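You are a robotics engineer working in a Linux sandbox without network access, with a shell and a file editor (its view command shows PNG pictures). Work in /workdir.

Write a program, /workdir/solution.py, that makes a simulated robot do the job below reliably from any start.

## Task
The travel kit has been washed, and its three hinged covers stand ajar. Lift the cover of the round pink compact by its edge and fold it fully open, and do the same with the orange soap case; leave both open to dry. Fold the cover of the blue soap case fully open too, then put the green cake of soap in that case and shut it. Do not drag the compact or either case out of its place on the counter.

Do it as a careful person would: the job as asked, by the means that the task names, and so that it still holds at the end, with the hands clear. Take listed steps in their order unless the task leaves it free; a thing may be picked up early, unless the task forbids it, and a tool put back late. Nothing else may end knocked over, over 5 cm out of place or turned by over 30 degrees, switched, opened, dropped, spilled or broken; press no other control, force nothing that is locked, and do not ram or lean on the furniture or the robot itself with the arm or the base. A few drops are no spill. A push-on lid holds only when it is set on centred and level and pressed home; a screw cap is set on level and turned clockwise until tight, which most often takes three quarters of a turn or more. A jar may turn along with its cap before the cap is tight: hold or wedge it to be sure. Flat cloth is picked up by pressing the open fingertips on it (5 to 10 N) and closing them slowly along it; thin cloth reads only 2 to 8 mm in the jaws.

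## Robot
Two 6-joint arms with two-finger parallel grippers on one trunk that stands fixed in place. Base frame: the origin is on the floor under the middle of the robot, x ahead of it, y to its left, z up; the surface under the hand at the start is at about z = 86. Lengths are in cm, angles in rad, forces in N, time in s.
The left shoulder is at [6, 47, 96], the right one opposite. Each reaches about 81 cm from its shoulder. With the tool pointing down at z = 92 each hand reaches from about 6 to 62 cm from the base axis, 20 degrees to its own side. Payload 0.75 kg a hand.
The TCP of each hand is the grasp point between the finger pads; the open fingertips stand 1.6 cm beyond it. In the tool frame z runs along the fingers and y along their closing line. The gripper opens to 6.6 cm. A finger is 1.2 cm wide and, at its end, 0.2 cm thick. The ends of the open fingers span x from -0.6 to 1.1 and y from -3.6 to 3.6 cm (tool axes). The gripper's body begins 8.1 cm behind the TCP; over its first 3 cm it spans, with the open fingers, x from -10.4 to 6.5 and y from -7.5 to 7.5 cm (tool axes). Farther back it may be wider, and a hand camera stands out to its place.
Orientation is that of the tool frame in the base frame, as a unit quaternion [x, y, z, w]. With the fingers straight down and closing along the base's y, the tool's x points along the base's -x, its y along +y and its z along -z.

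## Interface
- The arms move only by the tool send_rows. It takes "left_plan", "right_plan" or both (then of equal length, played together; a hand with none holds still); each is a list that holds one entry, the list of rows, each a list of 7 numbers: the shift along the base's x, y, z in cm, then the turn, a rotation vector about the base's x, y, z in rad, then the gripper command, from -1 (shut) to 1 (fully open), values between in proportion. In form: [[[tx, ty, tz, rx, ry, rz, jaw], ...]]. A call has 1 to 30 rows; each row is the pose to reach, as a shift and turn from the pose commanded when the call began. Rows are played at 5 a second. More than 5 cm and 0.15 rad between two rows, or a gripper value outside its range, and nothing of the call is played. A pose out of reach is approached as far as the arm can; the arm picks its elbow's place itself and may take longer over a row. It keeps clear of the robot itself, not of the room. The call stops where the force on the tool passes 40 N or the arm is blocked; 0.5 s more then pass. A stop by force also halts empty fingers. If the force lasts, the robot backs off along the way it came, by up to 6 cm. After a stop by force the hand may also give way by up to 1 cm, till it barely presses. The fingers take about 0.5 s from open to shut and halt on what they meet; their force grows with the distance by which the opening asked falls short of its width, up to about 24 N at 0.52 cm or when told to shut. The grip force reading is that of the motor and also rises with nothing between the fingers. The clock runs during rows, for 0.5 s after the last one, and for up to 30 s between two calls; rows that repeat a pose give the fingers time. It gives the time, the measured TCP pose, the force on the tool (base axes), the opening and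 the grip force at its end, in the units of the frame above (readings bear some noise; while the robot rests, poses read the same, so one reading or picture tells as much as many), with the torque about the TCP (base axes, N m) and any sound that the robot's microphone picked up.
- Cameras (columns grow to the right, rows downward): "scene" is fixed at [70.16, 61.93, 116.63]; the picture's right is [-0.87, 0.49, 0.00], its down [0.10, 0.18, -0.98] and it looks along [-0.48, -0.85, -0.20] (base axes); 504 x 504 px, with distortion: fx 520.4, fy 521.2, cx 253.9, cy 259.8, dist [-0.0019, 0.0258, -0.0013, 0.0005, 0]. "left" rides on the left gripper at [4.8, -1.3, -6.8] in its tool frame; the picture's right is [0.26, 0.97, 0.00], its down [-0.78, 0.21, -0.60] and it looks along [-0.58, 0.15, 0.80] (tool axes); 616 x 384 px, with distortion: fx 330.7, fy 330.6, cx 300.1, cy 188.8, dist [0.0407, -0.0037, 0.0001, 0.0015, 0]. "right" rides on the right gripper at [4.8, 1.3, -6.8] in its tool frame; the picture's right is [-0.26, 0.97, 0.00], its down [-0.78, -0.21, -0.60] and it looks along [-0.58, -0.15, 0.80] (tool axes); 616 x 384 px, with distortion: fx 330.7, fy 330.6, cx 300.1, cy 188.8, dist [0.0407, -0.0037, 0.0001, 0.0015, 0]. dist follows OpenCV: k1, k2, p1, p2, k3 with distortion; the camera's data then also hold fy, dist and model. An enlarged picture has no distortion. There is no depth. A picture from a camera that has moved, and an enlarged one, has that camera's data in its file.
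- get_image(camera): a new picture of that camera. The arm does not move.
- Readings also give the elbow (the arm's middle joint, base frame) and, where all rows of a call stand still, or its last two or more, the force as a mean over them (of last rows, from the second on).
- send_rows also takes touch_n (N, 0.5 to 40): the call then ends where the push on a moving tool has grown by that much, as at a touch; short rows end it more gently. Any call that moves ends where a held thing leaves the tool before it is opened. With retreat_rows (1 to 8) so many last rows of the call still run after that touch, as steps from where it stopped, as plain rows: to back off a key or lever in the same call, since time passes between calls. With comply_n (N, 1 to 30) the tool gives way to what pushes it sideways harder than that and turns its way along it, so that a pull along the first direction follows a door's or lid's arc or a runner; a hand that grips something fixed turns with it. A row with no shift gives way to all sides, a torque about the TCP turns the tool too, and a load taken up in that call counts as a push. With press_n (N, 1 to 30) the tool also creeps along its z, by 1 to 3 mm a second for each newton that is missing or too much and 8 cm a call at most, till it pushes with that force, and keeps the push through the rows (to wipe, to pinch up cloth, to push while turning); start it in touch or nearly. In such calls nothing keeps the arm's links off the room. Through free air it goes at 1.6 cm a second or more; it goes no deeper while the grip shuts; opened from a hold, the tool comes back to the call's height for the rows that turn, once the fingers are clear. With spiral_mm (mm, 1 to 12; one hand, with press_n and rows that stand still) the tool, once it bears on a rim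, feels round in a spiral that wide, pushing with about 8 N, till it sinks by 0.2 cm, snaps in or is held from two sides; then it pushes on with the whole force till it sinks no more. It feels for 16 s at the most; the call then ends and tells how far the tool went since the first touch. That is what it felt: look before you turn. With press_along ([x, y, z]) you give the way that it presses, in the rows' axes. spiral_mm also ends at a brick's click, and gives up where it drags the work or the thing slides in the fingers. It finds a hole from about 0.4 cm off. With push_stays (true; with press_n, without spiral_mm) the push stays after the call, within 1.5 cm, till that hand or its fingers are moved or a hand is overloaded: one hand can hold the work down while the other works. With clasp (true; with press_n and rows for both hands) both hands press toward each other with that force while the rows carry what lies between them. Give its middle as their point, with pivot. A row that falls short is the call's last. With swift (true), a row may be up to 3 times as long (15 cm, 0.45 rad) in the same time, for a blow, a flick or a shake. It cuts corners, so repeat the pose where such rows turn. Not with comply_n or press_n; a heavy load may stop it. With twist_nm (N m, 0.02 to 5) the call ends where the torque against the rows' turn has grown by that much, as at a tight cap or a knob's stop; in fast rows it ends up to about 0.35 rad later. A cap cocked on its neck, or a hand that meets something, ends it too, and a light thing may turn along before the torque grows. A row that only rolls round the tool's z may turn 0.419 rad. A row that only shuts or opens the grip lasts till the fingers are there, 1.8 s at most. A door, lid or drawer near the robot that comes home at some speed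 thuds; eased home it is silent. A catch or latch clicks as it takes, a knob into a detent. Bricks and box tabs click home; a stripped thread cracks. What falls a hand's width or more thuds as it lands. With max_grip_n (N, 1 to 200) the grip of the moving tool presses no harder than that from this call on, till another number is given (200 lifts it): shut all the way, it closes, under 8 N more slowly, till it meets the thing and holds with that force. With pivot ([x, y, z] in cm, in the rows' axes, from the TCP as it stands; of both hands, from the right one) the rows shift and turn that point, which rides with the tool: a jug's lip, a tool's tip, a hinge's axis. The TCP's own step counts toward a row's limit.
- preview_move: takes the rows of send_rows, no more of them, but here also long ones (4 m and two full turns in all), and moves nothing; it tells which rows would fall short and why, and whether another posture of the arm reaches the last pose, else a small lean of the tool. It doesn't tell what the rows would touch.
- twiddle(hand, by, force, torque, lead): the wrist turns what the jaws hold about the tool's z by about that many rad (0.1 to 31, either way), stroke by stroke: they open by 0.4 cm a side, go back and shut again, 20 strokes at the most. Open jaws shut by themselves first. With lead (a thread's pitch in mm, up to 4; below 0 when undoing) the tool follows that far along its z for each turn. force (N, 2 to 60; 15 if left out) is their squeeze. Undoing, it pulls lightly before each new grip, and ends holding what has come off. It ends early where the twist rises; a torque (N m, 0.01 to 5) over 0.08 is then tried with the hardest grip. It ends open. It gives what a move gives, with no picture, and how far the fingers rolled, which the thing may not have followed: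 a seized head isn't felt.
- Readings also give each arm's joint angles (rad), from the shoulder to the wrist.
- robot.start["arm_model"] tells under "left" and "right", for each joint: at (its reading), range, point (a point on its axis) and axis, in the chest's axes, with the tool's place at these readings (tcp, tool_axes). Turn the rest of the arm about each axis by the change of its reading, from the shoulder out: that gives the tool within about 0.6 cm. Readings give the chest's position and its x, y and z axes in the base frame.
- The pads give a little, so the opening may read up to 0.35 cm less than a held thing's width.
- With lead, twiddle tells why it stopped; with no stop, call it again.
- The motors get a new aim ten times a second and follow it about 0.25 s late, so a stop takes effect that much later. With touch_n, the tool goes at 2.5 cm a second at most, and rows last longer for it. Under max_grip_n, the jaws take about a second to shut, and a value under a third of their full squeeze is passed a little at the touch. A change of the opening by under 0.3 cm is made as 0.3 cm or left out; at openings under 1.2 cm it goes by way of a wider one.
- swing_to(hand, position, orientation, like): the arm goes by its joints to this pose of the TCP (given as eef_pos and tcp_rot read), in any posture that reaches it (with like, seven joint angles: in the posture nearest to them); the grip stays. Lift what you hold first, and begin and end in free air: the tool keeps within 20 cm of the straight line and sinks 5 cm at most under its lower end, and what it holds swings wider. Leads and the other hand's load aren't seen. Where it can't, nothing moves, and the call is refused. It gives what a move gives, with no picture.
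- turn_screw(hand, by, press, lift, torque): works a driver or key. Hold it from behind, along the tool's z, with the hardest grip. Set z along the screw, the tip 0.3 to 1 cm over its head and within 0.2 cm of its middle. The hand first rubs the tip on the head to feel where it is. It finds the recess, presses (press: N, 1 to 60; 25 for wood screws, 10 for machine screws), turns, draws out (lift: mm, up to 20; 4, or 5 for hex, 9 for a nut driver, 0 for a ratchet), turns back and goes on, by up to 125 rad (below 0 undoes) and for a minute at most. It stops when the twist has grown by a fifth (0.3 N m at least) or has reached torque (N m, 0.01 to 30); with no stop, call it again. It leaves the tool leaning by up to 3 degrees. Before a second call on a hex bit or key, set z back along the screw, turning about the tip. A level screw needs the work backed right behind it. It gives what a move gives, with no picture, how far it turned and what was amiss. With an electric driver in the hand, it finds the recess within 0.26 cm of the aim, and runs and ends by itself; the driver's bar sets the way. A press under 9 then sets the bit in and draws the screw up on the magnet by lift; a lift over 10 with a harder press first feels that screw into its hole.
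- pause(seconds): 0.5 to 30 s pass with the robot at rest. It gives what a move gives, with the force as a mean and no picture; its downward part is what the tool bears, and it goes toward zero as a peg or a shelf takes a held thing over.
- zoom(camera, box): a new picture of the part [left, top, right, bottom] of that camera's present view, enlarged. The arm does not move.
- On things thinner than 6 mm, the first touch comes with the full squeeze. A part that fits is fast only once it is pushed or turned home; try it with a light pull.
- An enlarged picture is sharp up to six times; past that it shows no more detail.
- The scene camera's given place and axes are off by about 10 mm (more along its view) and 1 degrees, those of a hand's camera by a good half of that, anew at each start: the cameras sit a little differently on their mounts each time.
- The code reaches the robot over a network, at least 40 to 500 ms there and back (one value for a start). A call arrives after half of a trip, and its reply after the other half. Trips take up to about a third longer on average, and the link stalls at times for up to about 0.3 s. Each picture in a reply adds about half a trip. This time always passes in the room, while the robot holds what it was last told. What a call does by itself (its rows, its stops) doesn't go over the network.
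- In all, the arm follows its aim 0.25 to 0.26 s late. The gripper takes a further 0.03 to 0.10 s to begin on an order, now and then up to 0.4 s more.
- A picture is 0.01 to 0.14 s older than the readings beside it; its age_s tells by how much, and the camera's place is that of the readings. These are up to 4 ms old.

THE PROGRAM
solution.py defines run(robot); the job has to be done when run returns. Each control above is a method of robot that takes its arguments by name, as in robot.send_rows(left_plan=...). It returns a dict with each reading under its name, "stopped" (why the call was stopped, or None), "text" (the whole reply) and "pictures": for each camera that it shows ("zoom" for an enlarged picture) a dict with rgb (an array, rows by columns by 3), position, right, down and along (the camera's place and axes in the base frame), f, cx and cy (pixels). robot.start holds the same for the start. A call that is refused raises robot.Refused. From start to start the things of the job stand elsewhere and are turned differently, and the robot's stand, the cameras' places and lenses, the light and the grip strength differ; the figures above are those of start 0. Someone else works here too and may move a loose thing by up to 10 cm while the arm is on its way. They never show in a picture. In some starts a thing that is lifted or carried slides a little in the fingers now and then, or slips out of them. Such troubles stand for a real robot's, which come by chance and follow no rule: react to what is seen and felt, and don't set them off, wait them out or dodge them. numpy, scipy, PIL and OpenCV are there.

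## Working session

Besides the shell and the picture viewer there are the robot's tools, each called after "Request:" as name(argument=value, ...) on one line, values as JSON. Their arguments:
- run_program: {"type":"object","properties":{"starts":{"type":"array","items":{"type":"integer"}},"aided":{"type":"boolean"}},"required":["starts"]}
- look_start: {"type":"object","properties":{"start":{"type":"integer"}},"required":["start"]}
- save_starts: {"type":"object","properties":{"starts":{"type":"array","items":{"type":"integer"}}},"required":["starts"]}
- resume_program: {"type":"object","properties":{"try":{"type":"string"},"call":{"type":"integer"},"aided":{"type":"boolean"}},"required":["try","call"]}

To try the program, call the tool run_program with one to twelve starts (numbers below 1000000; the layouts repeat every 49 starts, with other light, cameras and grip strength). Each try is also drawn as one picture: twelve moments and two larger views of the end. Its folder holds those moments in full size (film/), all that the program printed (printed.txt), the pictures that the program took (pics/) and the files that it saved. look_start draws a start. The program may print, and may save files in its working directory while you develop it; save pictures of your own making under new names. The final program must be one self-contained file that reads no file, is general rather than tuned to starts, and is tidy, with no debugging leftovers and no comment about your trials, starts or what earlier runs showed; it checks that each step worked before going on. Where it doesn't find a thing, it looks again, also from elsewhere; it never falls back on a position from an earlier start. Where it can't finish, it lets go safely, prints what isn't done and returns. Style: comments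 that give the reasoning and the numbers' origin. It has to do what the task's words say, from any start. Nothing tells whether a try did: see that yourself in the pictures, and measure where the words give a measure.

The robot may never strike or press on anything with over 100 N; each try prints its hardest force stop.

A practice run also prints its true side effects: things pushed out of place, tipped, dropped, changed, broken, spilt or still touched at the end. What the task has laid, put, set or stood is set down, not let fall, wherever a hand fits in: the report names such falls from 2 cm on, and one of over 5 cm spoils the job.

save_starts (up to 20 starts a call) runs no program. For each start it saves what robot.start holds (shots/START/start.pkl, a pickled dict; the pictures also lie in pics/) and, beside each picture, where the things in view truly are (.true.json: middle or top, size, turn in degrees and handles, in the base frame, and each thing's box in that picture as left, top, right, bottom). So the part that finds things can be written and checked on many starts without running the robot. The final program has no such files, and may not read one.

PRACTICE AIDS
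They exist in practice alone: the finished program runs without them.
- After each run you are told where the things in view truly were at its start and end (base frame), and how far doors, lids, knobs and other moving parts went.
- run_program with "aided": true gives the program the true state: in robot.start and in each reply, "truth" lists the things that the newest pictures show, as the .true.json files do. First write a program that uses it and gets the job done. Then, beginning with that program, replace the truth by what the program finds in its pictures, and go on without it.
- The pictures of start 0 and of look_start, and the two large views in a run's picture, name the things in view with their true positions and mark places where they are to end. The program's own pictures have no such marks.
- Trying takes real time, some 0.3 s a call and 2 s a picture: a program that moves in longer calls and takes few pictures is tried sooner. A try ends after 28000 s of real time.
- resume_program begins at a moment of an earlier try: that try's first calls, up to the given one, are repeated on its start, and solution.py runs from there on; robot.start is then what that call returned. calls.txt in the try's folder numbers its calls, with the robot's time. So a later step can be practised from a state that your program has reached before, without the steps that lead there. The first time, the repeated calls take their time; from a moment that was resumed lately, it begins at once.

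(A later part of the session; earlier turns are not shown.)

```bash
cd /workdir && cat src/10_base.py src/20_things.py src/30_vision.py
```

```text
import re
from copy import copy
from functools import cache, partial
from itertools import islice, product
from typing import NamedTuple

import cv2
import numpy as np
from scipy.ndimage import map_coordinates
from scipy.spatial.transform import Rotation

DEG = np.pi / 180
UP = np.array([0.0, 0.0, 1.0])
COUNTER = 86.0  # height of the counter, from the robot's description
SIDES = {"left": -1, "right": 1}


class GiveUp(Exception):
    """A step cannot be done."""


def turn(vector):
    return cv2.Rodrigues(np.asarray(vector, float))[0]


def turn_vector(matrix):
    return Rotation.from_matrix(matrix).as_rotvec()


def about_y(angle):
    c, s = np.cos(angle), np.sin(angle)
    return np.array([[c, 0, s], [0, 1, 0], [-s, 0, c]])


def about_z(angle):
    c, s = np.cos(angle), np.sin(angle)
    return np.array([[c, -s, 0], [s, c, 0], [0, 0, 1]])


def unit(vector):
    return vector / np.linalg.norm(vector)


def axes(first, second):
    """A right-handed frame along `first`, its second axis as near to `second` as can be."""
    first = unit(first)
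    second = unit(second - first * (second @ first))
    return np.c_[first, second, np.cross(first, second)]


def wrap(angle):
    return (angle + np.pi) % (2 * np.pi) - np.pi


def shortfall(value, wanted):
    """A planning cost: 0 where a margin is as large as wanted, 1 where there is none."""
    return max(0.0, 1 - value / wanted) ** 2


# ---------------------------------------------------------------- arm and hand geometry
# Link lengths and joint ranges are those of robot.start["arm_model"]; the upper arm has a
# 6 cm crank at the elbow. Joints: waist, shoulder, elbow, forearm roll, wrist pitch, tool roll.

UPPER_ARM, FOREARM, WRIST_TO_TCP, CRANK = 30.594, 30.0, 19.97, np.arctan2(6, 30)
# The ranges are narrowed so that the arm is never quite stretched and the wrist never straight:
# the robot's own solver then has one posture to choose from.
JOINT_LOW = np.array([-2.9, -1.7, CRANK + 0.22, -2.95, 0.22, -2.95])
JOINT_HIGH = np.array([2.9, 1.17, 2.95, 2.95, 2.12, 2.95])


def shoulder(side):
    return np.array([6.0, -47.0 * SIDES[side], 96.0])


def forward(side, q):
    """Place and axes of the TCP at these joint angles."""
    s = SIDES[side]
    waist = about_z(s * q[0])
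    forearm = waist @ about_y(q[1] + q[2])
    tool = forearm @ about_z(s * q[3]) @ about_y(q[4]) @ about_z(s * q[5])
    elbow = shoulder(side) + UPPER_ARM * (waist @ about_y(q[1] + CRANK))[:, 2]
    return elbow + FOREARM * forearm[:, 2] + WRIST_TO_TCP * tool[:, 2], tool


def inverse(side, place, tool):
    """Joint angles for a TCP pose, elbow up. Out of reach, the elbow comes out below its range."""
    s = SIDES[side]
    wrist = place - WRIST_TO_TCP * tool[:, 2] - shoulder(side)
    heading = np.arctan2(wrist[1], wrist[0])
    cosine = (wrist @ wrist - UPPER_ARM ** 2 - FOREARM ** 2) / (2 * UPPER_ARM * FOREARM)
    bend = np.arccos(np.clip(cosine, -1, 1))
    lean = (np.arctan2(np.hypot(*wrist[:2]), wrist[2])
            - np.arctan2(FOREARM * np.sin(bend), UPPER_ARM + FOREARM * np.cos(bend)))
    m = (about_z(heading) @ about_y(lean + bend)).T @ tool
    return np.array([s * heading, lean - CRANK, bend + CRANK, s * np.arctan2(m[1, 2], m[0, 2]),
                     np.arccos(np.clip(m[2, 2], -1, 1)), s * np.arctan2(m[2, 1], -m[2, 0])])


def joint_margin(q):
    """How far (rad) these postures stay inside the joint ranges; below 0 they are unusable."""
    return min(np.min(q - JOINT_LOW), np.min(JOINT_HIGH - q))


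def posture_cost(q):
    """The planning cost of these postures. With its elbow bent by under 0.65 rad, an arm reads
    its joints' friction as up to 40 N, which sets off the force stop."""
    margin, bend = joint_margin(q), np.min(q[..., 2]) - CRANK
    return shortfall(margin, 0.25) + 30 * shortfall(bend, 0.85) + shortfall(bend, 1.3) if margin > 0 else np.inf


FULL_GAP, TIP = 6.6, 1.6  # widest opening; fingertips beyond the TCP


def finger_section(back):
    """A finger's cross-section `back` cm behind its tip, as measured in pictures of the hand:
    its two edges along the tool's x, and its inner and outer face beyond half the opening."""
    return (np.minimum(0.69 + 0.28 * back, 2.95), -np.minimum(0.3 + 0.36 * back, 2.8),
            0.02 + 0.095 * np.minimum(back, 4.6), np.minimum(0.15 + 0.47 * back, 2.65))


def finger_points(backs, across):
    high, low, inner, outer = finger_section(backs)
    return np.vstack([np.c_[low + (high - low) * share, face, TIP - backs]
                      for share in np.linspace(0, 1, across) for face in (inner, outer)])


def block_points(x0, x1, half_y, back0, back1):
    spans = ((x0, x1), (-half_y, half_y), (TIP - back1, TIP - back0))
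    grid = np.meshgrid(*[np.linspace(a, b, int((b - a) / 2) + 2) for a, b in spans])
    return np.stack(grid, -1).reshape(-1, 3)


FINGER = finger_points(np.r_[np.arange(0, 5, 0.35), 5.5:9.5:1.0], 3)
# Behind the fingers: their rail, the motor and wrist, and a camera housing to either side.
HAND_BODY = np.vstack([block_points(-2, 2, 7.5, 9.4, 12), block_points(-3.7, 3.2, 3.5, 12, 23),
                       block_points(2, 6.5, 2.8, 9.4, 11.8), block_points(-11, -3.7, 2.3, 11.2, 15)])
FOREARM_END = np.array(list(product((-3, 3), (-3, 0, 3), range(-18, 1, 3))))  # along z up to the wrist


def both_fingers(points, gap):
    one = points + [0, gap / 2, 0]
    return [one, one * [1, -1, 1]]


def hand_points(gap):
    return np.vstack([*both_fingers(FINGER, gap), HAND_BODY])


def camera_mount(side):
    """The hand camera's nominal place and axes (right, down, along) in the tool frame."""
    s = SIDES[side]
    return (np.array([4.753, 1.263 * s, -6.82]),
            axes(np.array([-0.2561 * s, 0.9666, 0.0]), np.array([-0.7755, -0.2055 * s, -0.597])))


# ---------------------------------------------------------------- the things
# A thing's frame has its origin under its middle on the counter, x toward the hinge (across the
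# soap) and y along the hinge (along the soap). Sizes are measured from outlines in pictures.

def ring(half_x, half_y, radius, z):
    """A rectangle with round corners at height z."""
    angle = np.repeat(np.arange(4), 6) * np.pi / 2 + np.tile(np.linspace(0, np.pi / 2, 6), 4)
    corner = np.repeat([[1, 1], [-1, 1], [-1, -1], [1, -1]], 6, 0) * [half_x - radius, half_y - radius]
    return np.c_[corner + radius * np.c_[np.cos(angle), np.sin(angle)], np.full(24, z)]


def slab(half_x, half_y, radius, z0, z1, lower_edge=0.0, upper_edge=0.0):
    """Corner points of a rounded block; its lower and upper edges are rounded by the given radii."""
    rings = []
    for edge, z, inward in ((lower_edge, z0, 1), (upper_edge, z1, -1)):
        for angle in (0, np.pi / 4, np.pi / 2) if edge else (0,):
            inset = edge * (1 - np.sin(angle))
            rings.append(ring(half_x - inset, half_y - inset, max(radius - inset, 0.01),
                              z + inward * edge * (1 - np.cos(angle))))
    return np.vstack(rings)


def disc(radius, z0, z1):
    angle = np.arange(32) * np.pi / 16
    return np.vstack([np.c_[radius * np.cos(angle), radius * np.sin(angle), np.full(32, z)] for z in (z0, z1)])


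def pillow():
    def squarish(degrees, power):
        circle = np.c_[np.cos(degrees * DEG), np.sin(degrees * DEG)]
        return np.sign(circle) * np.abs(circle) ** (2 / power)

    outline = squarish(np.arange(0, 360, 15), 2.8) * [2.63, 4.03]
    return np.vstack([np.c_[outline * scale, np.full(24, 1.3 + 1.33 * height)]
                      for scale, height in squarish(np.arange(-75, 76, 25), 4.2)])


def box_distance(points, middle, half):
    beyond = np.abs(points - middle) - half
    return np.linalg.norm(np.maximum(beyond, 0), axis=-1) + np.minimum(beyond.max(-1), 0)


def slab_distance(points, middle, half, radius):
    """Signed distance from a block whose upright edges are rounded."""
    offset = points - middle
    aside = box_distance(offset[:, :2], 0, np.array(half[:2]) - radius)
    return box_distance(np.c_[np.maximum(aside, 0), offset[:, 2]], 0, (radius, half[2]))


class Case:
    """A soap case: an open box of 6.8 x 10 x 3.2 with 0.2 walls, and a cover with a tab."""
    hinge, full_open = np.array([3.4, 0, 3.3]), 130 * DEG
    base = slab(3.4, 5, 1.23, 0.13, 3.12, lower_edge=0.48)
    cover = [slab(3.4, 5, 1.21, 0, 1.12, 0.52, 0.52) - [3.35, 0, 0], slab(0.5, 1.21, 0.1, 0.12, 0.4) - [6.85, 0, 0]]

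    @staticmethod
    def base_distance(points):
        return np.maximum(slab_distance(points, (0, 0, 1.6), (3.4, 5, 1.6), 1.2),
                          -slab_distance(points, (0, 0, 5.3), (3.2, 4.8, 5), 1.0))

    @staticmethod
    def cover_distance(points):
        return np.minimum(slab_distance(points, (-3.4, 0, 0.55), (3.4, 5, 0.55), 1.2),
                          box_distance(points, (-7.0, 0, 0.27), (0.45, 1.2, 0.2)))


class Compact:
    """The compact: two discs of 7 cm across, with powder in the lower one."""
    hinge, full_open = np.array([3.5, 0, 1.1]), 125 * DEG
    base = disc(3.48, 0.05, 1.0)
    cover = [disc(3.43, 0, 0.56) - [3.45, 0, 0]]
    powder = disc(2.79, 1.0, 1.02)

    @staticmethod
    def base_distance(points):
        return slab_distance(points, (0, 0, 0.5), (3.5, 3.5, 0.5), 3.5)

    @staticmethod
    def cover_distance(points):
        return slab_distance(points, (-3.5, 0, 0.3), (3.5, 3.5, 0.3), 3.5)


class Soap:
    """The cake of soap: a pillow of 5.2 x 8 x 2.6."""
    hinge, full_open = np.zeros(3), 0.0
    base, cover = pillow(), []

    @staticmethod
    def base_distance(points):
        return box_distance(points, (0, 0, 1.3), (1.8, 3.2, 0.5)) - 0.8


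def from_cover(shape, points, angle):
    """Signed distance of points in a thing's frame from its cover at this angle."""
    return shape.cover_distance((points - shape.hinge) @ about_y(angle))


class Colour(NamedTuple):
    """Hue (degrees), its width and the least saturation, from pictures under many lights."""
    hue: float
    width: float
    saturation: float


PINK, BEIGE, ORANGE = Colour(338, 22, 0.05), Colour(28, 14, 0.10), Colour(27, 16, 0.20)
BLUE, GREEN = Colour(221, 16, 0.20), Colour(142, 19, 0.10)


class Thing:
    """A thing of the job. Its pose is (x, y, heading of its frame, angle of its cover)."""

    def __init__(self, name, shape, colour):
        self.name, self.shape, self.colour = name, shape, colour
        self.pose = None

    def frame(self, pose=None):
        x, y, heading, _ = self.pose if pose is None else pose
        return np.array([x, y, COUNTER]), about_z(heading)

    def solids(self, angle):
        """The convex parts in the thing's frame, the base first."""
        return [self.shape.base] + [part @ about_y(angle).T + self.shape.hinge for part in self.shape.cover]

    def placed(self, poses):
        """Tool poses (place, axes, ...) in the thing's frame, taken to the base frame."""
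        origin, heading = self.frame()
        return [(origin + heading @ place, heading @ tool, *rest) for place, tool, *rest in poses]

    def distance(self, points):
        """Signed distance of points in the base frame from the thing."""
        origin, heading = self.frame()
        local = (points - origin) @ heading
        distance = self.shape.base_distance(local)
        if self.shape.cover:
            distance = np.minimum(distance, from_cover(self.shape, local, self.pose[3]))
        return distance


# ---------------------------------------------------------------- pictures
# Things are measured by fitting their outline to the edge of their colour.

def inside(polygon, pixels, margin):
    """Which pixels lie in a convex polygon (in cv2.convexHull's order) or within a margin of it."""
    edge = np.roll(polygon, -1, 0) - polygon
    normal = np.c_[edge[:, 1], -edge[:, 0]] / (np.linalg.norm(edge, axis=1)[:, None] + 1e-9)
    return (pixels @ normal.T - (polygon * normal).sum(1)).max(1) < margin


def along_normals(image, pixels, normals, steps):
    where = pixels[:, None] + steps[None, :, None] * normals[:, None]
    return map_coordinates(image, [where[..., 1], where[..., 0]], order=1, mode="nearest")


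def box_sums(profiles, width):
    """Means of the `width` samples up to, and of those after, each sample of the profiles' middle."""
    total = np.cumsum(profiles, 1)
    return ((total[:, width:-width] - total[:, :-2 * width]) / width,
            (total[:, 2 * width:] - total[:, width:-width]) / width)


def peak(values, index):
    """Offset of the peaks at `index` in each row, from a parabola through their neighbours."""
    rows, index = np.arange(len(values)), np.clip(index, 1, values.shape[1] - 2)
    before, top, after = values[rows, index - 1], values[rows, index], values[rows, index + 1]
    return np.clip(0.5 * (before - after) / np.minimum(before - 2 * top + after, -1e-6), -1, 1)


def robust_step(slopes, offsets, scale, information, start):
    """The change of the parameters that best moves an outline by `offsets` pixels, under a prior
    centred on zero. Offsets far over `scale` count little. Also gives the outline's information."""
    step = np.zeros(len(start))
    for _ in range(6):
        # Neighbouring samples err alike, so each counts as if it were four times as uncertain.
        weights = 1 / (1 + ((offsets - slopes @ step) / scale) ** 2) / (2 * scale) ** 2
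        gained = slopes.T @ (slopes * weights[:, None])
        step = np.linalg.solve(gained + information, slopes.T @ (weights * offsets) - information @ start)
    return step, gained


class View:
    """A picture of a hand camera. `place` and `axes` are set to the best known camera pose."""

    def __init__(self, picture, side, gap):
        self.side, self.gap = side, gap
        self.focal = np.array([picture["f"], picture.get("fy", picture["f"])])
        self.centre = np.array([picture["cx"], picture["cy"]])
        self.distortion = picture.get("dist", np.zeros(5))
        place, mount = camera_mount(side)
        tool = axes(np.array(picture["right"]), np.array(picture["down"])) @ mount.T
        self.joints = inverse(side, np.array(picture["position"]) - tool @ place, tool)
        self.place, self.axes = place, mount

        # The counter is grey, so the nearly grey pixels give the colour cast.
        image = cv2.GaussianBlur(picture["rgb"].astype(np.float32), (0, 0), 0.7)
        some = image[::4, ::4].reshape(-1, 3)
        top = some.max(1)
        grey = some[(top > 50) & (top < 235) & (top - some.min(1) < 0.3 * top)]
        if len(grey) > 100:
            image /= np.median(grey / grey.mean(1, keepdims=True), axis=0).astype(np.float32)
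        self.channels = red, green, blue = cv2.split(image)
        a, b = red - (green + blue) / 2, 0.866 * (green - blue)
        self.value = image.max(2)
        self.hue = np.degrees(np.arctan2(b, a))
        self.saturation = np.hypot(a, b) / (self.value + 12)  # the 12 keeps dark noise colourless
        self.free = np.ones(self.value.shape, np.uint8)
        self.strengths = {}

    def strength(self, colour):
        """How strongly each pixel has this colour."""
        if colour not in self.strengths:
            off = np.abs((self.hue - colour.hue + 180) % 360 - 180)
            self.strengths[colour] = self.saturation * np.clip((colour.width + 12 - off) / 12, 0, 1)
        return self.strengths[colour]

    def mask(self, colour):
        return ((self.strength(colour) > colour.saturation) & (self.free > 0)).astype(np.uint8)

    def pixels(self, points):
        local = (points - self.place) @ self.axes
        flat = local[:, :2] / np.maximum(local[:, 2:], 0.3)
        r2 = np.minimum((flat ** 2).sum(1, keepdims=True), 2.5)
        k1, k2, p1, p2, _ = self.distortion
        skew = 2 * flat[:, :1] * flat[:, 1:] * [p1, p2] + (r2 + 2 * flat ** 2) * [p2, p1]
        return (flat * (1 + k1 * r2 + k2 * r2 ** 2) + skew) * self.focal + self.centre

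    def ground(self, pixel, height):
        """The point at this height that a pixel shows, or None above the horizon."""
        ray = self.axes @ np.r_[(pixel - self.centre) / self.focal, 1]
        return self.place + ray * (height - self.place[2]) / ray[2] if ray[2] < -0.15 else None

    def hull(self, solid):
        return cv2.convexHull(self.pixels(solid).astype(np.float32))[:, 0]

    def hide(self, solids):
        """Mark what lies behind these convex solids as unseen."""
        for solid in solids:
            polygon = np.round(self.hull(solid)).astype(np.int32)
            cv2.fillConvexPoly(self.free, polygon, 0)
            cv2.polylines(self.free, [polygon], True, 0, 9)

    def sees(self, pixels):
        size = np.array(self.free.shape[::-1])
        column, row = np.clip(np.round(pixels), 0, size - 1).astype(int).T
        return ((pixels > 4) & (pixels < size - 5)).all(1) & (self.free[row, column] > 0)

    def outline(self, solids):
        """Points every 4 pixels on the joint outline of convex solids, with outward normals in
        the picture and the number of their solid."""
        corners = [self.pixels(solid) for solid in solids]
        hulls = [cv2.convexHull(c.astype(np.float32), returnPoints=False)[:, 0] for c in corners]
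        found = []
        for k, (solid, corner, first) in enumerate(zip(solids, corners, hulls)):
            second = np.roll(first, -1)
            edge = corner[second] - corner[first]
            length = np.linalg.norm(edge, axis=1) + 1e-9
            run = np.r_[0, np.cumsum(length)]
            at = np.linspace(0, run[-1], int(np.clip(run[-1] / 4, 4, 500)), endpoint=False) + 1e-6
            i = np.searchsorted(run, at) - 1
            share = ((at - run[i]) / length[i])[:, None]
            points = solid[first[i]] * (1 - share) + solid[second[i]] * share
            keep = np.ones(len(at), bool)
            for other in set(range(len(solids))) - {k}:
                keep &= ~inside(corners[other][hulls[other]], self.pixels(points), 2.5)
            found.append(np.c_[points, edge[i, 1] / length[i], -edge[i, 0] / length[i], np.full(len(at), k)][keep])
        found = np.vstack(found)
        return found[:, :3], found[:, 3:5], found[:, 5]

    def slopes(self, points, normals, motions):
        """Pixels that outline points move along their normals, for a unit of each motion."""
        now = self.pixels(points)
        return np.array([((self.pixels(points + 1e-4 * m) - now) * normals).sum(1) / 1e-4 for m in motions]).T

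    def colour_edges(self, colour, pixels, normals, reach):
        """Where along the normals a colour ends, and whether it does so at all."""
        steps = np.arange(-reach - 3, reach + 3.1, 0.5)
        inner, outer = box_sums(along_normals(self.strength(colour), pixels, normals, steps), 5)
        drop = (inner - outer) / (inner + colour.saturation) * (inner > colour.saturation) * (outer < 0.7 * inner)
        drop *= 1 - 0.3 * (steps[5:-5] / (reach + 1)) ** 2  # of two edges, rather the nearer
        # Hue is blurred more than brightness: the steepest change nearby is the exact edge.
        rgb = np.stack([along_normals(channel, pixels, normals, steps) for channel in self.channels], -1)
        steep = np.linalg.norm(np.gradient(rgb, axis=1), axis=2)
        best = (steep * (np.abs(np.arange(len(steps)) - drop.argmax(1)[:, None] - 5.5) <= 3)).argmax(1)
        return steps[best] + 0.5 * peak(steep, best), drop.max(1) > 0.2


def rigid_motions(points, origin):
    return [*np.eye(3), *[np.cross(axis, points - origin) for axis in np.eye(3)]]


class Fit:
    """A thing's outline fitted to a view. `change` is how the thing appears moved from the frame
    (origin, heading) and cover angle that were expected: shift, turn vector, cover angle."""

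    def __init__(self, view, thing, origin, heading, angle, spread):
        self.change, self.gained = np.zeros(7), np.zeros((7, 7))
        self.quality = self.seen = self.length = 0.0
        prior, per_cm = np.linalg.inv(spread), view.focal[0] / np.linalg.norm(origin - view.place)
        for reach in (*np.geomspace(2 * per_cm, 3, 6).round(), 3):  # edges are sought up to 2 cm away
            place, frame = origin + self.change[:3], turn(self.change[3:6]) @ heading
            self.solids = [solid @ frame.T + place for solid in thing.solids(angle + self.change[6])]
            outlines = [(thing.colour, *view.outline(self.solids))]
            if thing.shape is Compact:  # glare can turn its rim white, but not the powder
                powder = view.outline([Compact.powder @ frame.T + place, self.solids[1]])
                outlines.append((BEIGE, *[column[powder[2] == 0] for column in powder]))
            edges = [(points, normals, part, *view.colour_edges(colour, view.pixels(points), normals, reach))
                     for colour, points, normals, part in outlines]
            points, normals, part, offsets, found = map(np.concatenate, zip(*edges))
            visible = view.sees(view.pixels(points))
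            if visible.sum() < 20:
                self.quality = 0.0
                return
            found &= visible
            swing = np.cross(frame[:, 1], points - place - frame @ thing.shape.hinge) * (part > 0)[:, None]
            slopes = view.slopes(points, normals, rigid_motions(points, place) + [swing])
            step, self.gained = robust_step(slopes[found], offsets[found], reach / 5, prior, self.change)
            self.change += step
            # Quality: the share of the visible outline that lies on an edge, to a pixel or 0.6 mm.
            misses = (offsets - slopes @ step)[found] / max(1, 0.06 * per_cm)
            self.quality = np.exp(-0.5 * misses ** 2).sum() / visible.sum()
            self.seen, self.length = visible.mean(), 4 * visible.sum() / per_cm


def guess_poses(view, thing, angles):
    """Likely poses of a thing in a view: for each patch of its colour, those headings and cover
    angles whose outline has that colour just inside it and not just outside."""
    mask = view.mask(thing.colour)
    _, _, stats, _ = cv2.connectedComponentsWithStats(cv2.morphologyEx(mask, cv2.MORPH_CLOSE, np.ones((5, 5))))
    guesses = []
    for left, top, width, height, area in sorted(stats[1:].tolist(), key=lambda s: -s[4])[:5]:
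        middle = np.array([left + width / 2, top + height / 2])
        spot = view.ground(middle, COUNTER + 2.5)
        if spot is None:
            continue
        per_cm = view.focal[0] / max((spot - view.place) @ view.axes[:, 2], 5)
        if not 8 < area / per_cm ** 2 < 220:  # cm2: from the compact's rim to an open case
            continue
        # A window of 24 cm round the patch, at 4 pixels a cm.
        scale = 4 / per_cm
        warp = np.c_[np.eye(2) * scale, 48 - middle * scale]
        window = cv2.warpAffine(cv2.GaussianBlur(mask.astype(np.float32), (0, 0), 0.4 / scale), warp, (96, 96))
        ranked = []
        for heading in np.arange(0, 360 if thing.shape.cover else 180, 15) * DEG:
            for angle in angles:
                hulls = [view.hull(solid @ about_z(heading).T + [*spot[:2], COUNTER]) * scale
                         for solid in thing.solids(angle)[:2]]
                corner = (np.vstack(hulls).min(0) + np.vstack(hulls).max(0)) / 2 - 36
                shape = np.zeros((72, 72), np.float32)
                for hull in hulls:
                    cv2.fillConvexPoly(shape, np.round((hull - corner) * 8).astype(np.int32), 1, shift=3)
                band = shape - cv2.blur(shape, (7, 7))
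                _, match, _, at = cv2.minMaxLoc(cv2.matchTemplate(window, band, cv2.TM_CCORR))
                shift = (np.array(at) - warp[:, 2] - corner) / scale
                moved = view.ground(middle + shift, COUNTER + 2.5)
                if moved is not None:
                    ranked.append((match / np.linalg.norm(band), np.r_[moved[:2], heading, angle]))
        chosen = []
        for _, pose in sorted(ranked, key=lambda r: -r[0]):
            if len(chosen) < 5 and all(np.abs(wrap(pose[2:] - other[2:])).max() > 25 * DEG for other in chosen):
                chosen.append(pose)
        guesses += chosen
    return guesses


# The last 4 cm of a finger as the hand camera sees it: tip and back corners in the tool frame.
FINGER_END = np.array([[x, y, z] for z, xs, ys in ((1.6, (0.69, -0.3), (0.02, 0.17)), (-2.4, (1.5, -1.72), (0.4, 1.9)))
                       for x in xs for y in ys])


def fit_fingers(view, spread):
    """The camera's error on its mount (shift, turn vector), from the dark fingers' outline.
    Also gives its information and the share of the outline that fits."""
    light = np.clip(view.value / np.median(view.value[:200, 230:390]), 0, 0.8)
    place, mount = camera_mount(view.side)
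    error, prior = np.zeros(6), np.linalg.inv(spread)
    for reach in (50, 40, 25, 15, 8, 5, 3, 3):
        view.place, view.axes = place + error[:3], turn(error[3:]) @ mount
        points, normals, _ = view.outline(both_fingers(FINGER_END, view.gap))
        keep = (points[:, 2] > -1.3) & view.sees(view.pixels(points))
        if keep.sum() < 20:
            return error, None, 0.0
        points, normals = points[keep], normals[keep]
        width = int(max(3, 0.6 * reach))
        steps = np.arange(-reach - width / 2, reach + width / 2 + 0.1, 0.5)
        inner, outer = box_sums(along_normals(light, view.pixels(points), normals, steps), width)
        best, found = (outer - inner).argmax(1), (outer - inner).max(1) > 0.06
        offsets = steps[best + width] + 0.25 + 0.5 * peak(outer - inner, best)
        slopes = -view.slopes(points, normals, rigid_motions(points, view.place))
        step, gained = robust_step(slopes[found], offsets[found], reach / 5, prior, error)
        error += step
    return error, gained, np.mean(found & (np.abs(offsets) < 1))
```

```bash
cd /workdir && cat src/40_world.py src/50_arm.py
```

```text
# ---------------------------------------------------------------- what is known
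# The hands are not where their readings say. One Kalman filter therefore estimates, from all
# pictures, the things' poses together with each arm's errors: six joint offsets, the shift (3)
# and tilt (2) of its foot, and the shift (3) and turn (3) of its camera on the mount.

ARM_SPREAD = np.r_[np.array([0.8, 1, 1, 2.5, 2.5, 2.5]) * DEG, [0.4] * 3, [0.5 * DEG] * 2, [0.6] * 3, [0.5 * DEG] * 3]
# What that model leaves unexplained in one picture: shift, turn, cover angle.
VIEW_NOISE = np.diag(np.r_[[0.08] * 3, [0.4 * DEG] * 3, 0.7 * DEG] ** 2)
NEW_SPREAD = np.array([2.0, 2.0, 15 * DEG, 15 * DEG])  # of a pose that was only guessed
POSE_PARTS = [0, 1, 5, 6]  # where a pose's four numbers stand among those of a Fit
GOOD_FIT = 0.52  # right fits reach 0.6 to 0.95

# The counter is bare round the kit and in front of it. Clutter begins this far behind and beside
# the kit's outer things, and is this tall: a jug and cups on the right, spools on the left.
TALL_CLUTTER = 14.5
CLUTTER = [("compact", (3.5, -18), TALL_CLUTTER), ("compact", (16, -5.5), 6), ("orange", (5, 18), 6)]
# A row of machines stands along the wall. Their low feet begin 6 cm before it, and a lever rises
# from HEADROOM to overhang the counter by 12.5 cm.
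BACK_ROW, HEADROOM = 73.0, 24.0
TRUNK_RADIUS = 6.0


class World:
    def __init__(self):
        self.compact, self.soap = Thing("the pink compact", Compact, PINK), Thing("the soap", Soap, GREEN)
        self.orange, self.blue = Thing("the orange case", Case, ORANGE), Thing("the blue case", Case, BLUE)
        self.things = [self.compact, self.orange, self.blue, self.soap]
        self.state = np.zeros(50)
        self.spread = np.diag(np.r_[ARM_SPREAD, ARM_SPREAD, np.tile(NEW_SPREAD, 4)] ** 2)
        self.slot = {"left": slice(0, 17), "right": slice(17, 34)}
        self.slot.update({thing: slice(34 + 4 * k, 38 + 4 * k) for k, thing in enumerate(self.things)})

    def tool_pose(self, side, q, errors=None):
        """The true pose of the TCP at these joint readings."""
        errors = self.state[self.slot[side]] if errors is None else errors
        place, tool = forward(side, q + errors[:6])
        tilt = turn([*errors[9:11], 0])
        return tilt @ (place - shoulder(side)) + shoulder(side) + errors[6:9], tilt @ tool

    def joints(self, side, place, tool):
        """The joint readings at which the TCP truly has this pose."""
        errors = self.state[self.slot[side]]
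        tilt = turn([*errors[9:11], 0])
        place = (place - shoulder(side) - errors[6:9]) @ tilt + shoulder(side)
        return inverse(side, place, tilt.T @ tool) - errors[:6]

    def clearance(self, points, but=()):
        """The least distance of these points from the things (but those named) and from the parts
        of the counter that hold clutter. Glass and dark levers do not show well in pictures, so
        the hand stays out of those parts altogether."""
        x, height = points[:, 0], points[:, 2] - COUNTER
        if any(thing.pose is None for thing in self.things):
            return height.min() - TALL_CLUTTER
        distances = [thing.distance(points) for thing in self.things if thing not in but]
        for neighbour, (back, aside), tall in CLUTTER:
            corner = getattr(self, neighbour).pose[:2] + [back, aside]
            middle = (corner[0] + 50, corner[1] + np.sign(aside) * 50, COUNTER)
            distances.append(slab_distance(points, middle, (50, 50, tall), 5))
        distances += [np.maximum(BACK_ROW - 6 - x, height - 4.5), BACK_ROW - x,
                      np.maximum(BACK_ROW - 12.5 - x, (HEADROOM - height - 0.55 * (x - BACK_ROW)) * 0.88),
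                      np.hypot(x, points[:, 1]) - TRUNK_RADIUS]
        return min(distance.min() for distance in distances)

    def camera_pose(self, side, q, errors=None):
        errors = self.state[self.slot[side]] if errors is None else errors
        place, tool = self.tool_pose(side, q, errors)
        offset, mount = camera_mount(side)
        return place + tool @ (offset + errors[11:14]), tool @ turn(errors[14:]) @ mount

    def set_camera(self, view):
        """Give a view its best known camera pose, and mask its fingers."""
        view.place, view.axes = self.camera_pose(view.side, view.joints)
        place, tool = self.tool_pose(view.side, view.joints)
        view.free[:] = 1
        view.hide([finger @ tool.T + place for finger in both_fingers(finger_points(np.array([0, 6.0]), 2), view.gap)])

    def update(self, effect, noise, change, gained):
        """Take in a fit that had `effect @ spread @ effect.T + noise` as its prior."""
        prior = np.linalg.inv(effect @ self.spread @ effect.T + noise)
        gain = self.spread @ effect.T @ prior
        self.state += gain @ change
        self.spread -= gain @ (np.linalg.inv(prior) - np.linalg.inv(prior + gained)) @ gain.T
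        for thing in self.things:
            if thing.pose is not None:
                thing.pose = self.state[self.slot[thing]].copy()

    def learn_mount(self, view):
        """Calibrate a camera on its fingers, before any thing was measured with it."""
        effect = np.eye(len(self.state))[self.slot[view.side]][11:]
        noise = np.diag(np.r_[[0.05] * 3, [0.2 * DEG] * 3] ** 2)
        error, gained, quality = fit_fingers(view, effect @ self.spread @ effect.T + noise)
        if quality > 0.7:
            self.update(effect, noise, error - effect @ self.state, gained)
        return quality > 0.7

    def reset(self, thing, pose, spread=NEW_SPREAD):
        """Forget all about a thing but this rough pose."""
        slot = self.slot[thing]
        thing.pose = self.state[slot] = np.array(pose, float)
        self.spread[slot, :] = self.spread[:, slot] = 0
        self.spread[slot, slot] = np.diag(spread ** 2)

    def loosen(self, thing, spread):
        """Allow for a thing having moved by about this much."""
        self.spread[self.slot[thing], self.slot[thing]] += np.diag(spread ** 2)

    def arm_effect(self, view, origin):
        """How each of the arm's errors makes a thing at `origin` appear shifted and turned."""
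        effect = np.zeros((7, len(self.state)))
        slot = self.slot[view.side]
        for k, nudge in enumerate(np.eye(17) * 1e-4):
            place, frame = self.camera_pose(view.side, view.joints, self.state[slot] + nudge)
            back = view.axes @ frame.T
            effect[:6, slot.start + k] = np.r_[back @ (origin - place) + view.place - origin, turn_vector(back)] / 1e-4
        return effect

    def track(self, view, thing, least_seen=0.5):
        """Refine a thing's pose if the view shows it where it was believed to be."""
        origin, heading = thing.frame()
        effect = self.arm_effect(view, origin)
        effect[POSE_PARTS, self.slot[thing]] = np.eye(4)
        spread = effect @ self.spread @ effect.T + VIEW_NOISE
        fit = Fit(view, thing, origin, heading, thing.pose[3], spread)
        # 30 is far out for a chi-square of seven numbers: the thing has moved, or this is not it.
        if fit.quality < GOOD_FIT or fit.seen < least_seen or fit.change @ np.linalg.solve(spread, fit.change) > 30:
            return None
        self.update(effect, VIEW_NOISE, fit.change, fit.gained)
        self.set_camera(view)
        return fit

    def fit_free(self, view, thing, pose, spread):
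        """Fit a thing near a supposed pose without learning from it. Gives the fit and the pose."""
        origin, heading = thing.frame(pose)
        effect = self.arm_effect(view, origin)
        own = np.zeros((7, 4))
        own[POSE_PARTS, range(4)] = spread
        whole = effect @ self.spread @ effect.T + VIEW_NOISE + own @ own.T
        fit = Fit(view, thing, origin, heading, pose[3], whole)
        scaled = np.linalg.solve(whole, fit.change)
        pose = pose + spread * (own.T @ scaled)
        if fit.change @ scaled > 30 or not -8 * DEG < pose[3] < thing.shape.full_open + 8 * DEG:
            fit.quality = 0.0
        return fit, pose

    def candidates(self, view, thing, anywhere):
        """Fits of a thing with their poses: near its last place, and anywhere in the view if asked."""
        angles = np.arange(0, thing.shape.full_open + 0.1, 16 * DEG)
        guesses = [np.r_[thing.pose[:3], angle] for angle in angles] if thing.pose is not None else []
        guesses += guess_poses(view, thing, angles) if anywhere else []
        found = [self.fit_free(view, thing, pose, NEW_SPREAD) for pose in guesses]
        return [(fit, pose) for fit, pose in found if fit.seen > 0.5]

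    def find(self, views, thing):
        """Search views for a thing. Each candidate is tried in all of them. One view alone can
        mistake which way a cover faces, or take clutter of a like colour for the thing, so it is
        only searched near the thing's last place."""
        for view in views:
            self.set_camera(view)
        found = sorted((c for view in views for c in self.candidates(view, thing, len(views) > 1)),
                       key=lambda c: -c[0].quality)
        tried = []
        for fit, pose in found:
            if fit.quality < GOOD_FIT or len(tried) == 8:
                break
            if any(np.all(np.abs(np.r_[pose[:2] - other[:2], wrap(pose[2:] - other[2:])]) < NEW_SPREAD)
                   for _, other in tried):
                continue
            fits = [self.fit_free(view, thing, pose, NEW_SPREAD / 2)[0] for view in views]
            tried.append((sum(f.length * f.seen * (f.quality - 0.45) for f in fits if f.seen > 0.5), pose))
        if not tried or max(score for score, _ in tried) <= 0:
            return False
        self.reset(thing, max(tried, key=lambda t: t[0])[1])
        tracked = False
        for view in views:
            self.set_camera(view)
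            tracked |= self.track(view, thing) is not None
        return tracked

    def soap_in_case(self, view):
        """The shares of the blue case's mouth that show green, and that green covers just outside it."""
        origin, heading = self.blue.frame()
        green = view.mask(GREEN)
        masks = []
        for outline in (ring(3.6, 5.2, 1.4, 3.2), slab(4.4, 6, 2, 3.2, 5)):
            masks.append(np.zeros_like(view.free))
            cv2.fillConvexPoly(masks[-1], np.round(view.hull(outline @ heading.T + origin)).astype(np.int32), 1)
        mouth, around = masks[0] > 0, masks[1] > masks[0]
        return green[mouth].sum() / max(mouth.sum(), 1), green[around].sum() / max(mouth.sum(), 1)


# ---------------------------------------------------------------- moving an arm

SAFE_ROOM = 3.0  # clearance wanted on the way; the hand's place is known to about half a centimetre
STRETCHED = CRANK + 0.8  # an elbow angle under which friction alone can read as 40 N
STOP_SAG = np.array([0, 0.6, 0.55, 0, 0, 0]) * DEG  # how far the joints sink below their command after a stop


class Blocked(Exception):
    """A move was stopped before its end."""


def joint_lag(q):
    """Where friction and weight leave each joint (rad off its command) after it has moved
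    backward (first row) and forward (second row). Fitted to readings; it grows with the lever (cm)."""
    forearm = FOREARM * np.sin(q[1] + q[2])
    hand = forward("right", np.r_[0, q[1:]])[1][0, 2]
    reach, lever = UPPER_ARM * np.sin(q[1] + CRANK) + forearm + 4 * hand, forearm + 6 * hand
    return np.array([[0.15, 0.056 * reach, 0.03 * lever - 0.1, 0.1, 0.11 + 0.29 * hand, 0.1],
                     [-0.2, 0.008 * reach, 0.012 * lever - 0.48, -0.1, -0.14, -0.2]]) * DEG


def between(postures, step=0.1):
    """Postures at most `step` rad apart along the way through these."""
    return np.vstack([np.linspace(a, b, int(np.abs(b - a).max() / step) + 2)[1:]
                      for a, b in zip(postures, postures[1:])])


class Arm:
    """Moves one arm along paths of joint readings, commanding ahead by each joint's lag."""

    def __init__(self, robot, world, side):
        self.robot, self.world, self.side = robot, world, side
        self.clicked = False  # whether a catch was heard
        self.read(robot.start)
        self.opening = FULL_GAP  # as commanded
        self.command = self.aim = self.q
        self.forwards = np.zeros(6, int)  # the way that each joint last moved
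        self.extra_lag = np.zeros((2, 6))
        self.in_step = False  # whether self.command is what the robot holds
        # High in front of the own shoulder, out of the other arm's way.
        self.parked = inverse(side, shoulder(side) + [22, 0, 19], about_y(np.pi))

    def read(self, reply):
        self.reply = reply
        self.clicked |= "heard: click" in reply.get("text", "")
        self.q = np.delete(reply[self.side + "_joint angles"], 2)  # the third reading is a dummy
        self.gap = reply[self.side + "_finger_gap"]

    def pose(self, q=None):
        return self.world.tool_pose(self.side, self.q if q is None else q)

    def joints(self, place, tool):
        return self.world.joints(self.side, place, tool)

    def room(self, postures, opening=FULL_GAP, but=()):
        """The least clearance of the hand and forearm, counting that of the hand's body over the counter."""
        points, lowest = [], np.inf
        for q in postures:
            place, tool = self.pose(q)
            forearm = about_z(SIDES[self.side] * q[0]) @ about_y(q[1] + q[2])
            points += [hand_points(opening) @ tool.T + place, FOREARM_END @ forearm.T + place - WRIST_TO_TCP * tool[:, 2]]
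            lowest = min(lowest, points[-2][-len(HAND_BODY):, 2].min())
        return min(self.world.clearance(np.vstack(points), but), lowest - COUNTER - 0.5)

    def send(self, steps, **options):
        """Play (joint command, opening) steps. The robot takes rows relative to its last command."""
        stops = 0
        while steps:
            commands = [self.command] + [q for q, _ in steps]
            steps = [(q, opening) for last, (goal, opening) in zip(commands, steps)
                     for q in np.linspace(last, goal, self.rows_between(last, goal, 4.5) + 1)[1:]]
            place, tool = forward(self.side, self.command)
            rows = []
            for q, opening in steps[:18]:  # 18 rows turn the tool by well under half a turn
                to_place, to_tool = forward(self.side, q)
                rows.append([*(to_place - place), *turn_vector(to_tool @ tool.T), 2 * opening / FULL_GAP - 1])
            self.read(self.robot.send_rows(**{self.side + "_plan": [np.array(rows).tolist()]}, **options))
            if not self.reply["stopped"]:
                (self.command, self.opening), steps = steps[len(rows) - 1], steps[len(rows):]
                continue
            self.command, self.in_step, stops = self.q - STOP_SAG, False, stops + 1
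            row = re.search(r"row (\d+).*passed its limit", self.reply["stopped"])
            if not row or self.q[2] > STRETCHED or stops > 6:
                self.aim = self.q
                raise Blocked(self.reply["stopped"])
            steps = steps[int(row[1]) - 1:]  # only friction: the move goes on

    def rows_between(self, q0, q1, pace):
        """Rows needed at `pace` cm a row; a row may turn the tool by 0.15 rad at most."""
        place0, tool0 = forward(self.side, q0)
        place1, tool1 = forward(self.side, q0 + (q1 - q0) / 100)
        return max(1, int(np.ceil(max(100 * np.linalg.norm(place1 - place0) / pace, np.abs(q1 - q0).max() / 0.15,
                                      100 * np.linalg.norm(turn_vector(tool1 @ tool0.T)) / 0.11))))

    def follow(self, path, pace=3.0, hold=1, touching=False, openings=None, **options):
        """Go through these postures. If openings are given, the fingers take each before its move."""
        steps, opening = [(self.command, self.opening)], self.opening
        for k, goal in enumerate(path):
            if openings:
                opening = openings[k]
                steps.append((steps[-1][0], opening))
            count = max(self.rows_between(self.aim, goal, pace), self.rows_between(goal, self.aim, pace))
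            self.forwards = np.where(np.abs(goal - self.aim) > 0.03 * DEG, goal > self.aim, self.forwards).astype(int)
            steps += [(aim - (joint_lag(aim) + self.extra_lag)[self.forwards, range(6)], opening)
                      for aim in np.linspace(self.aim, goal, count + 1)[1:]]
            self.aim = goal
        self.send(steps[1:] + steps[-1:] * hold, **options)
        if not touching:  # each move ends about 1 mm off by chance, so the lag is learnt slowly
            self.extra_lag[self.forwards, range(6)] += 0.15 * np.clip(self.q - self.aim, -0.4 * DEG, 0.4 * DEG)

    def line(self, place, tool, pace=1.5, **options):
        """Move the TCP straight to a pose."""
        start, start_tool = self.pose(self.aim)
        swing = turn_vector(tool @ start_tool.T)
        count = int(max(np.linalg.norm(place - start) / 1.5, np.linalg.norm(swing) / 0.1)) + 1
        path = [self.joints(start + share * (place - start), turn(share * swing) @ start_tool)
                for share in np.arange(1, count + 1) / count]
        if joint_margin(np.array(path)) < -0.12:
            raise Blocked("a straight move leaves the arm's reach")
        self.follow(path, pace=pace, **options)

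    def settle(self, tolerance=0.25):
        """Correct what is left between the aim and the readings."""
        goal = self.aim
        for _ in range(2):
            if np.linalg.norm(forward(self.side, self.q)[0] - forward(self.side, goal)[0]) < tolerance:
                break
            self.aim = self.q
            self.follow([goal])

    def set_opening(self, opening, **options):
        if opening != self.opening or options:
            self.send([(self.command, opening)] * 3, **options)

    def withdraw(self, opening):
        """Let go of whatever the fingers hold or bear on, and back off along them."""
        self.set_opening(opening, max_grip_n=200)
        place, tool = self.pose(self.aim)
        self.follow([self.joints(place - step * tool[:, 2] + 0.2 * UP, tool) for step in (1.5, 3, 4.5)], pace=1.5)

    def get_in_step(self):
        """Only a swing gives the robot an absolute command; a short one upward is harmless."""
        q = np.clip(self.q - [0, 0.05, 0, 0, 0, 0], JOINT_LOW - 0.1, JOINT_HIGH + 0.05)
        place, tool = forward(self.side, q)
        self.read(self.robot.swing_to(hand=self.side, position=place.tolist(), like=np.insert(q, 2, 0).tolist(),
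                                      orientation=Rotation.from_matrix(tool).as_quat().tolist()))
        self.command, self.aim, self.in_step = q, self.q, not self.reply["stopped"]

    def travel(self, goal, pace=3.0):
        """Go to a posture, with the shoulder and elbow drawn in on the way as far as room demands."""
        if not self.in_step:
            self.get_in_step()
        wanted = min(SAFE_ROOM, self.room([self.aim, goal], self.opening) - 0.2)
        routes = []
        for share, lift in ((0, 0), (0.3, 0), (0.3, 0.2), (0.6, 0), (0.6, 0.3), (1, 0), (1, 0.3)):
            corners = [q + (share * (self.parked - q) - [0, lift, 0, 0, 0, 0]) * [0, 1, 1, 0, 0, 0] for q in (self.aim, goal)]
            routes.append((self.room(between([self.aim, *corners, goal]), self.opening), corners if share else []))
            if routes[-1][0] >= wanted:
                break
        corners = max(routes, key=lambda route: route[0])[1]
        self.follow(between([self.aim, *corners, goal], 0.4), pace=pace, hold=2)

    def look(self):
        picture = self.robot.get_image(camera=self.side)["pictures"][self.side]
        view = View(picture, self.side, FULL_GAP if self.opening == FULL_GAP else self.gap)
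        self.world.set_camera(view)
        return view

    def viewpoint(self, target, distance, tool, up=0.08):
        """The posture for seeing `target` between the open fingers, `up` rad over the picture's middle."""
        offset, mount = camera_mount(self.side)
        return self.joints(target - tool @ (offset + distance * unit(mount @ [0, -up, 1])), tool)

    def overhead(self, target, distance, swing=0.0):
        """A posture for seeing a spot from above, from the shoulder's side turned by `swing`."""
        heading = np.arctan2(*(target - shoulder(self.side))[1::-1]) + swing
        for lean in np.array([-8, 0, 8, 16, 24, 32]) * DEG:
            q = self.viewpoint(target, distance, about_z(heading) @ about_y(np.pi - lean))
            if joint_margin(q) > 0 and q[2] > STRETCHED - 0.1 and self.room([q]) > 1:
                return q
        return None

    def views_of(self, spots):
        """Pictures from above of those (place, distance, swing) that the arm can get to see."""
        views = []
        for spot in spots:
            q = self.overhead(*spot)
            if q is not None:
                self.travel(q)
                self.set_opening(FULL_GAP)
                views.append(self.look())
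        return views

    def lookout(self, thing, near):
        """A posture for a close picture of a thing, with its cost. Best is one that differs little
        from the posture `near`, so that the arm errs alike in both, with a free way between them."""
        tool, target = self.pose(near)[1], thing.frame()[0] + 3.5 * UP
        upright = np.cross(tool[:, 2], -UP)
        there = min(self.room([near], 0.0), SAFE_ROOM)
        found = [(1.0, self.overhead(target, 27))]
        for steeper, distance in ((0, 21), (0.4, 21), (0, 25), (0.4, 25), (0.8, 23), (-0.3, 23), (0.4, 30), (0.8, 30)):
            q = self.viewpoint(target, distance, turn(steeper * upright) @ tool, up=0.17)
            if joint_margin(q) > 0 and np.abs(q - near).max() < 1.5 and q[2] > STRETCHED - 0.15:
                room = min(self.room([q]), self.room(between([q, near], 0.15), 0.0))
                if room > min(there, 1) - 0.3:
                    found.append((shortfall(room + SAFE_ROOM - there, SAFE_ROOM) + 0.02 * len(found), q))
                if room > there - 0.2:
                    break
        return min((f for f in found if f[1] is not None), key=lambda f: f[0], default=(np.inf, None))

    def park(self):
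        self.travel(self.parked)
```

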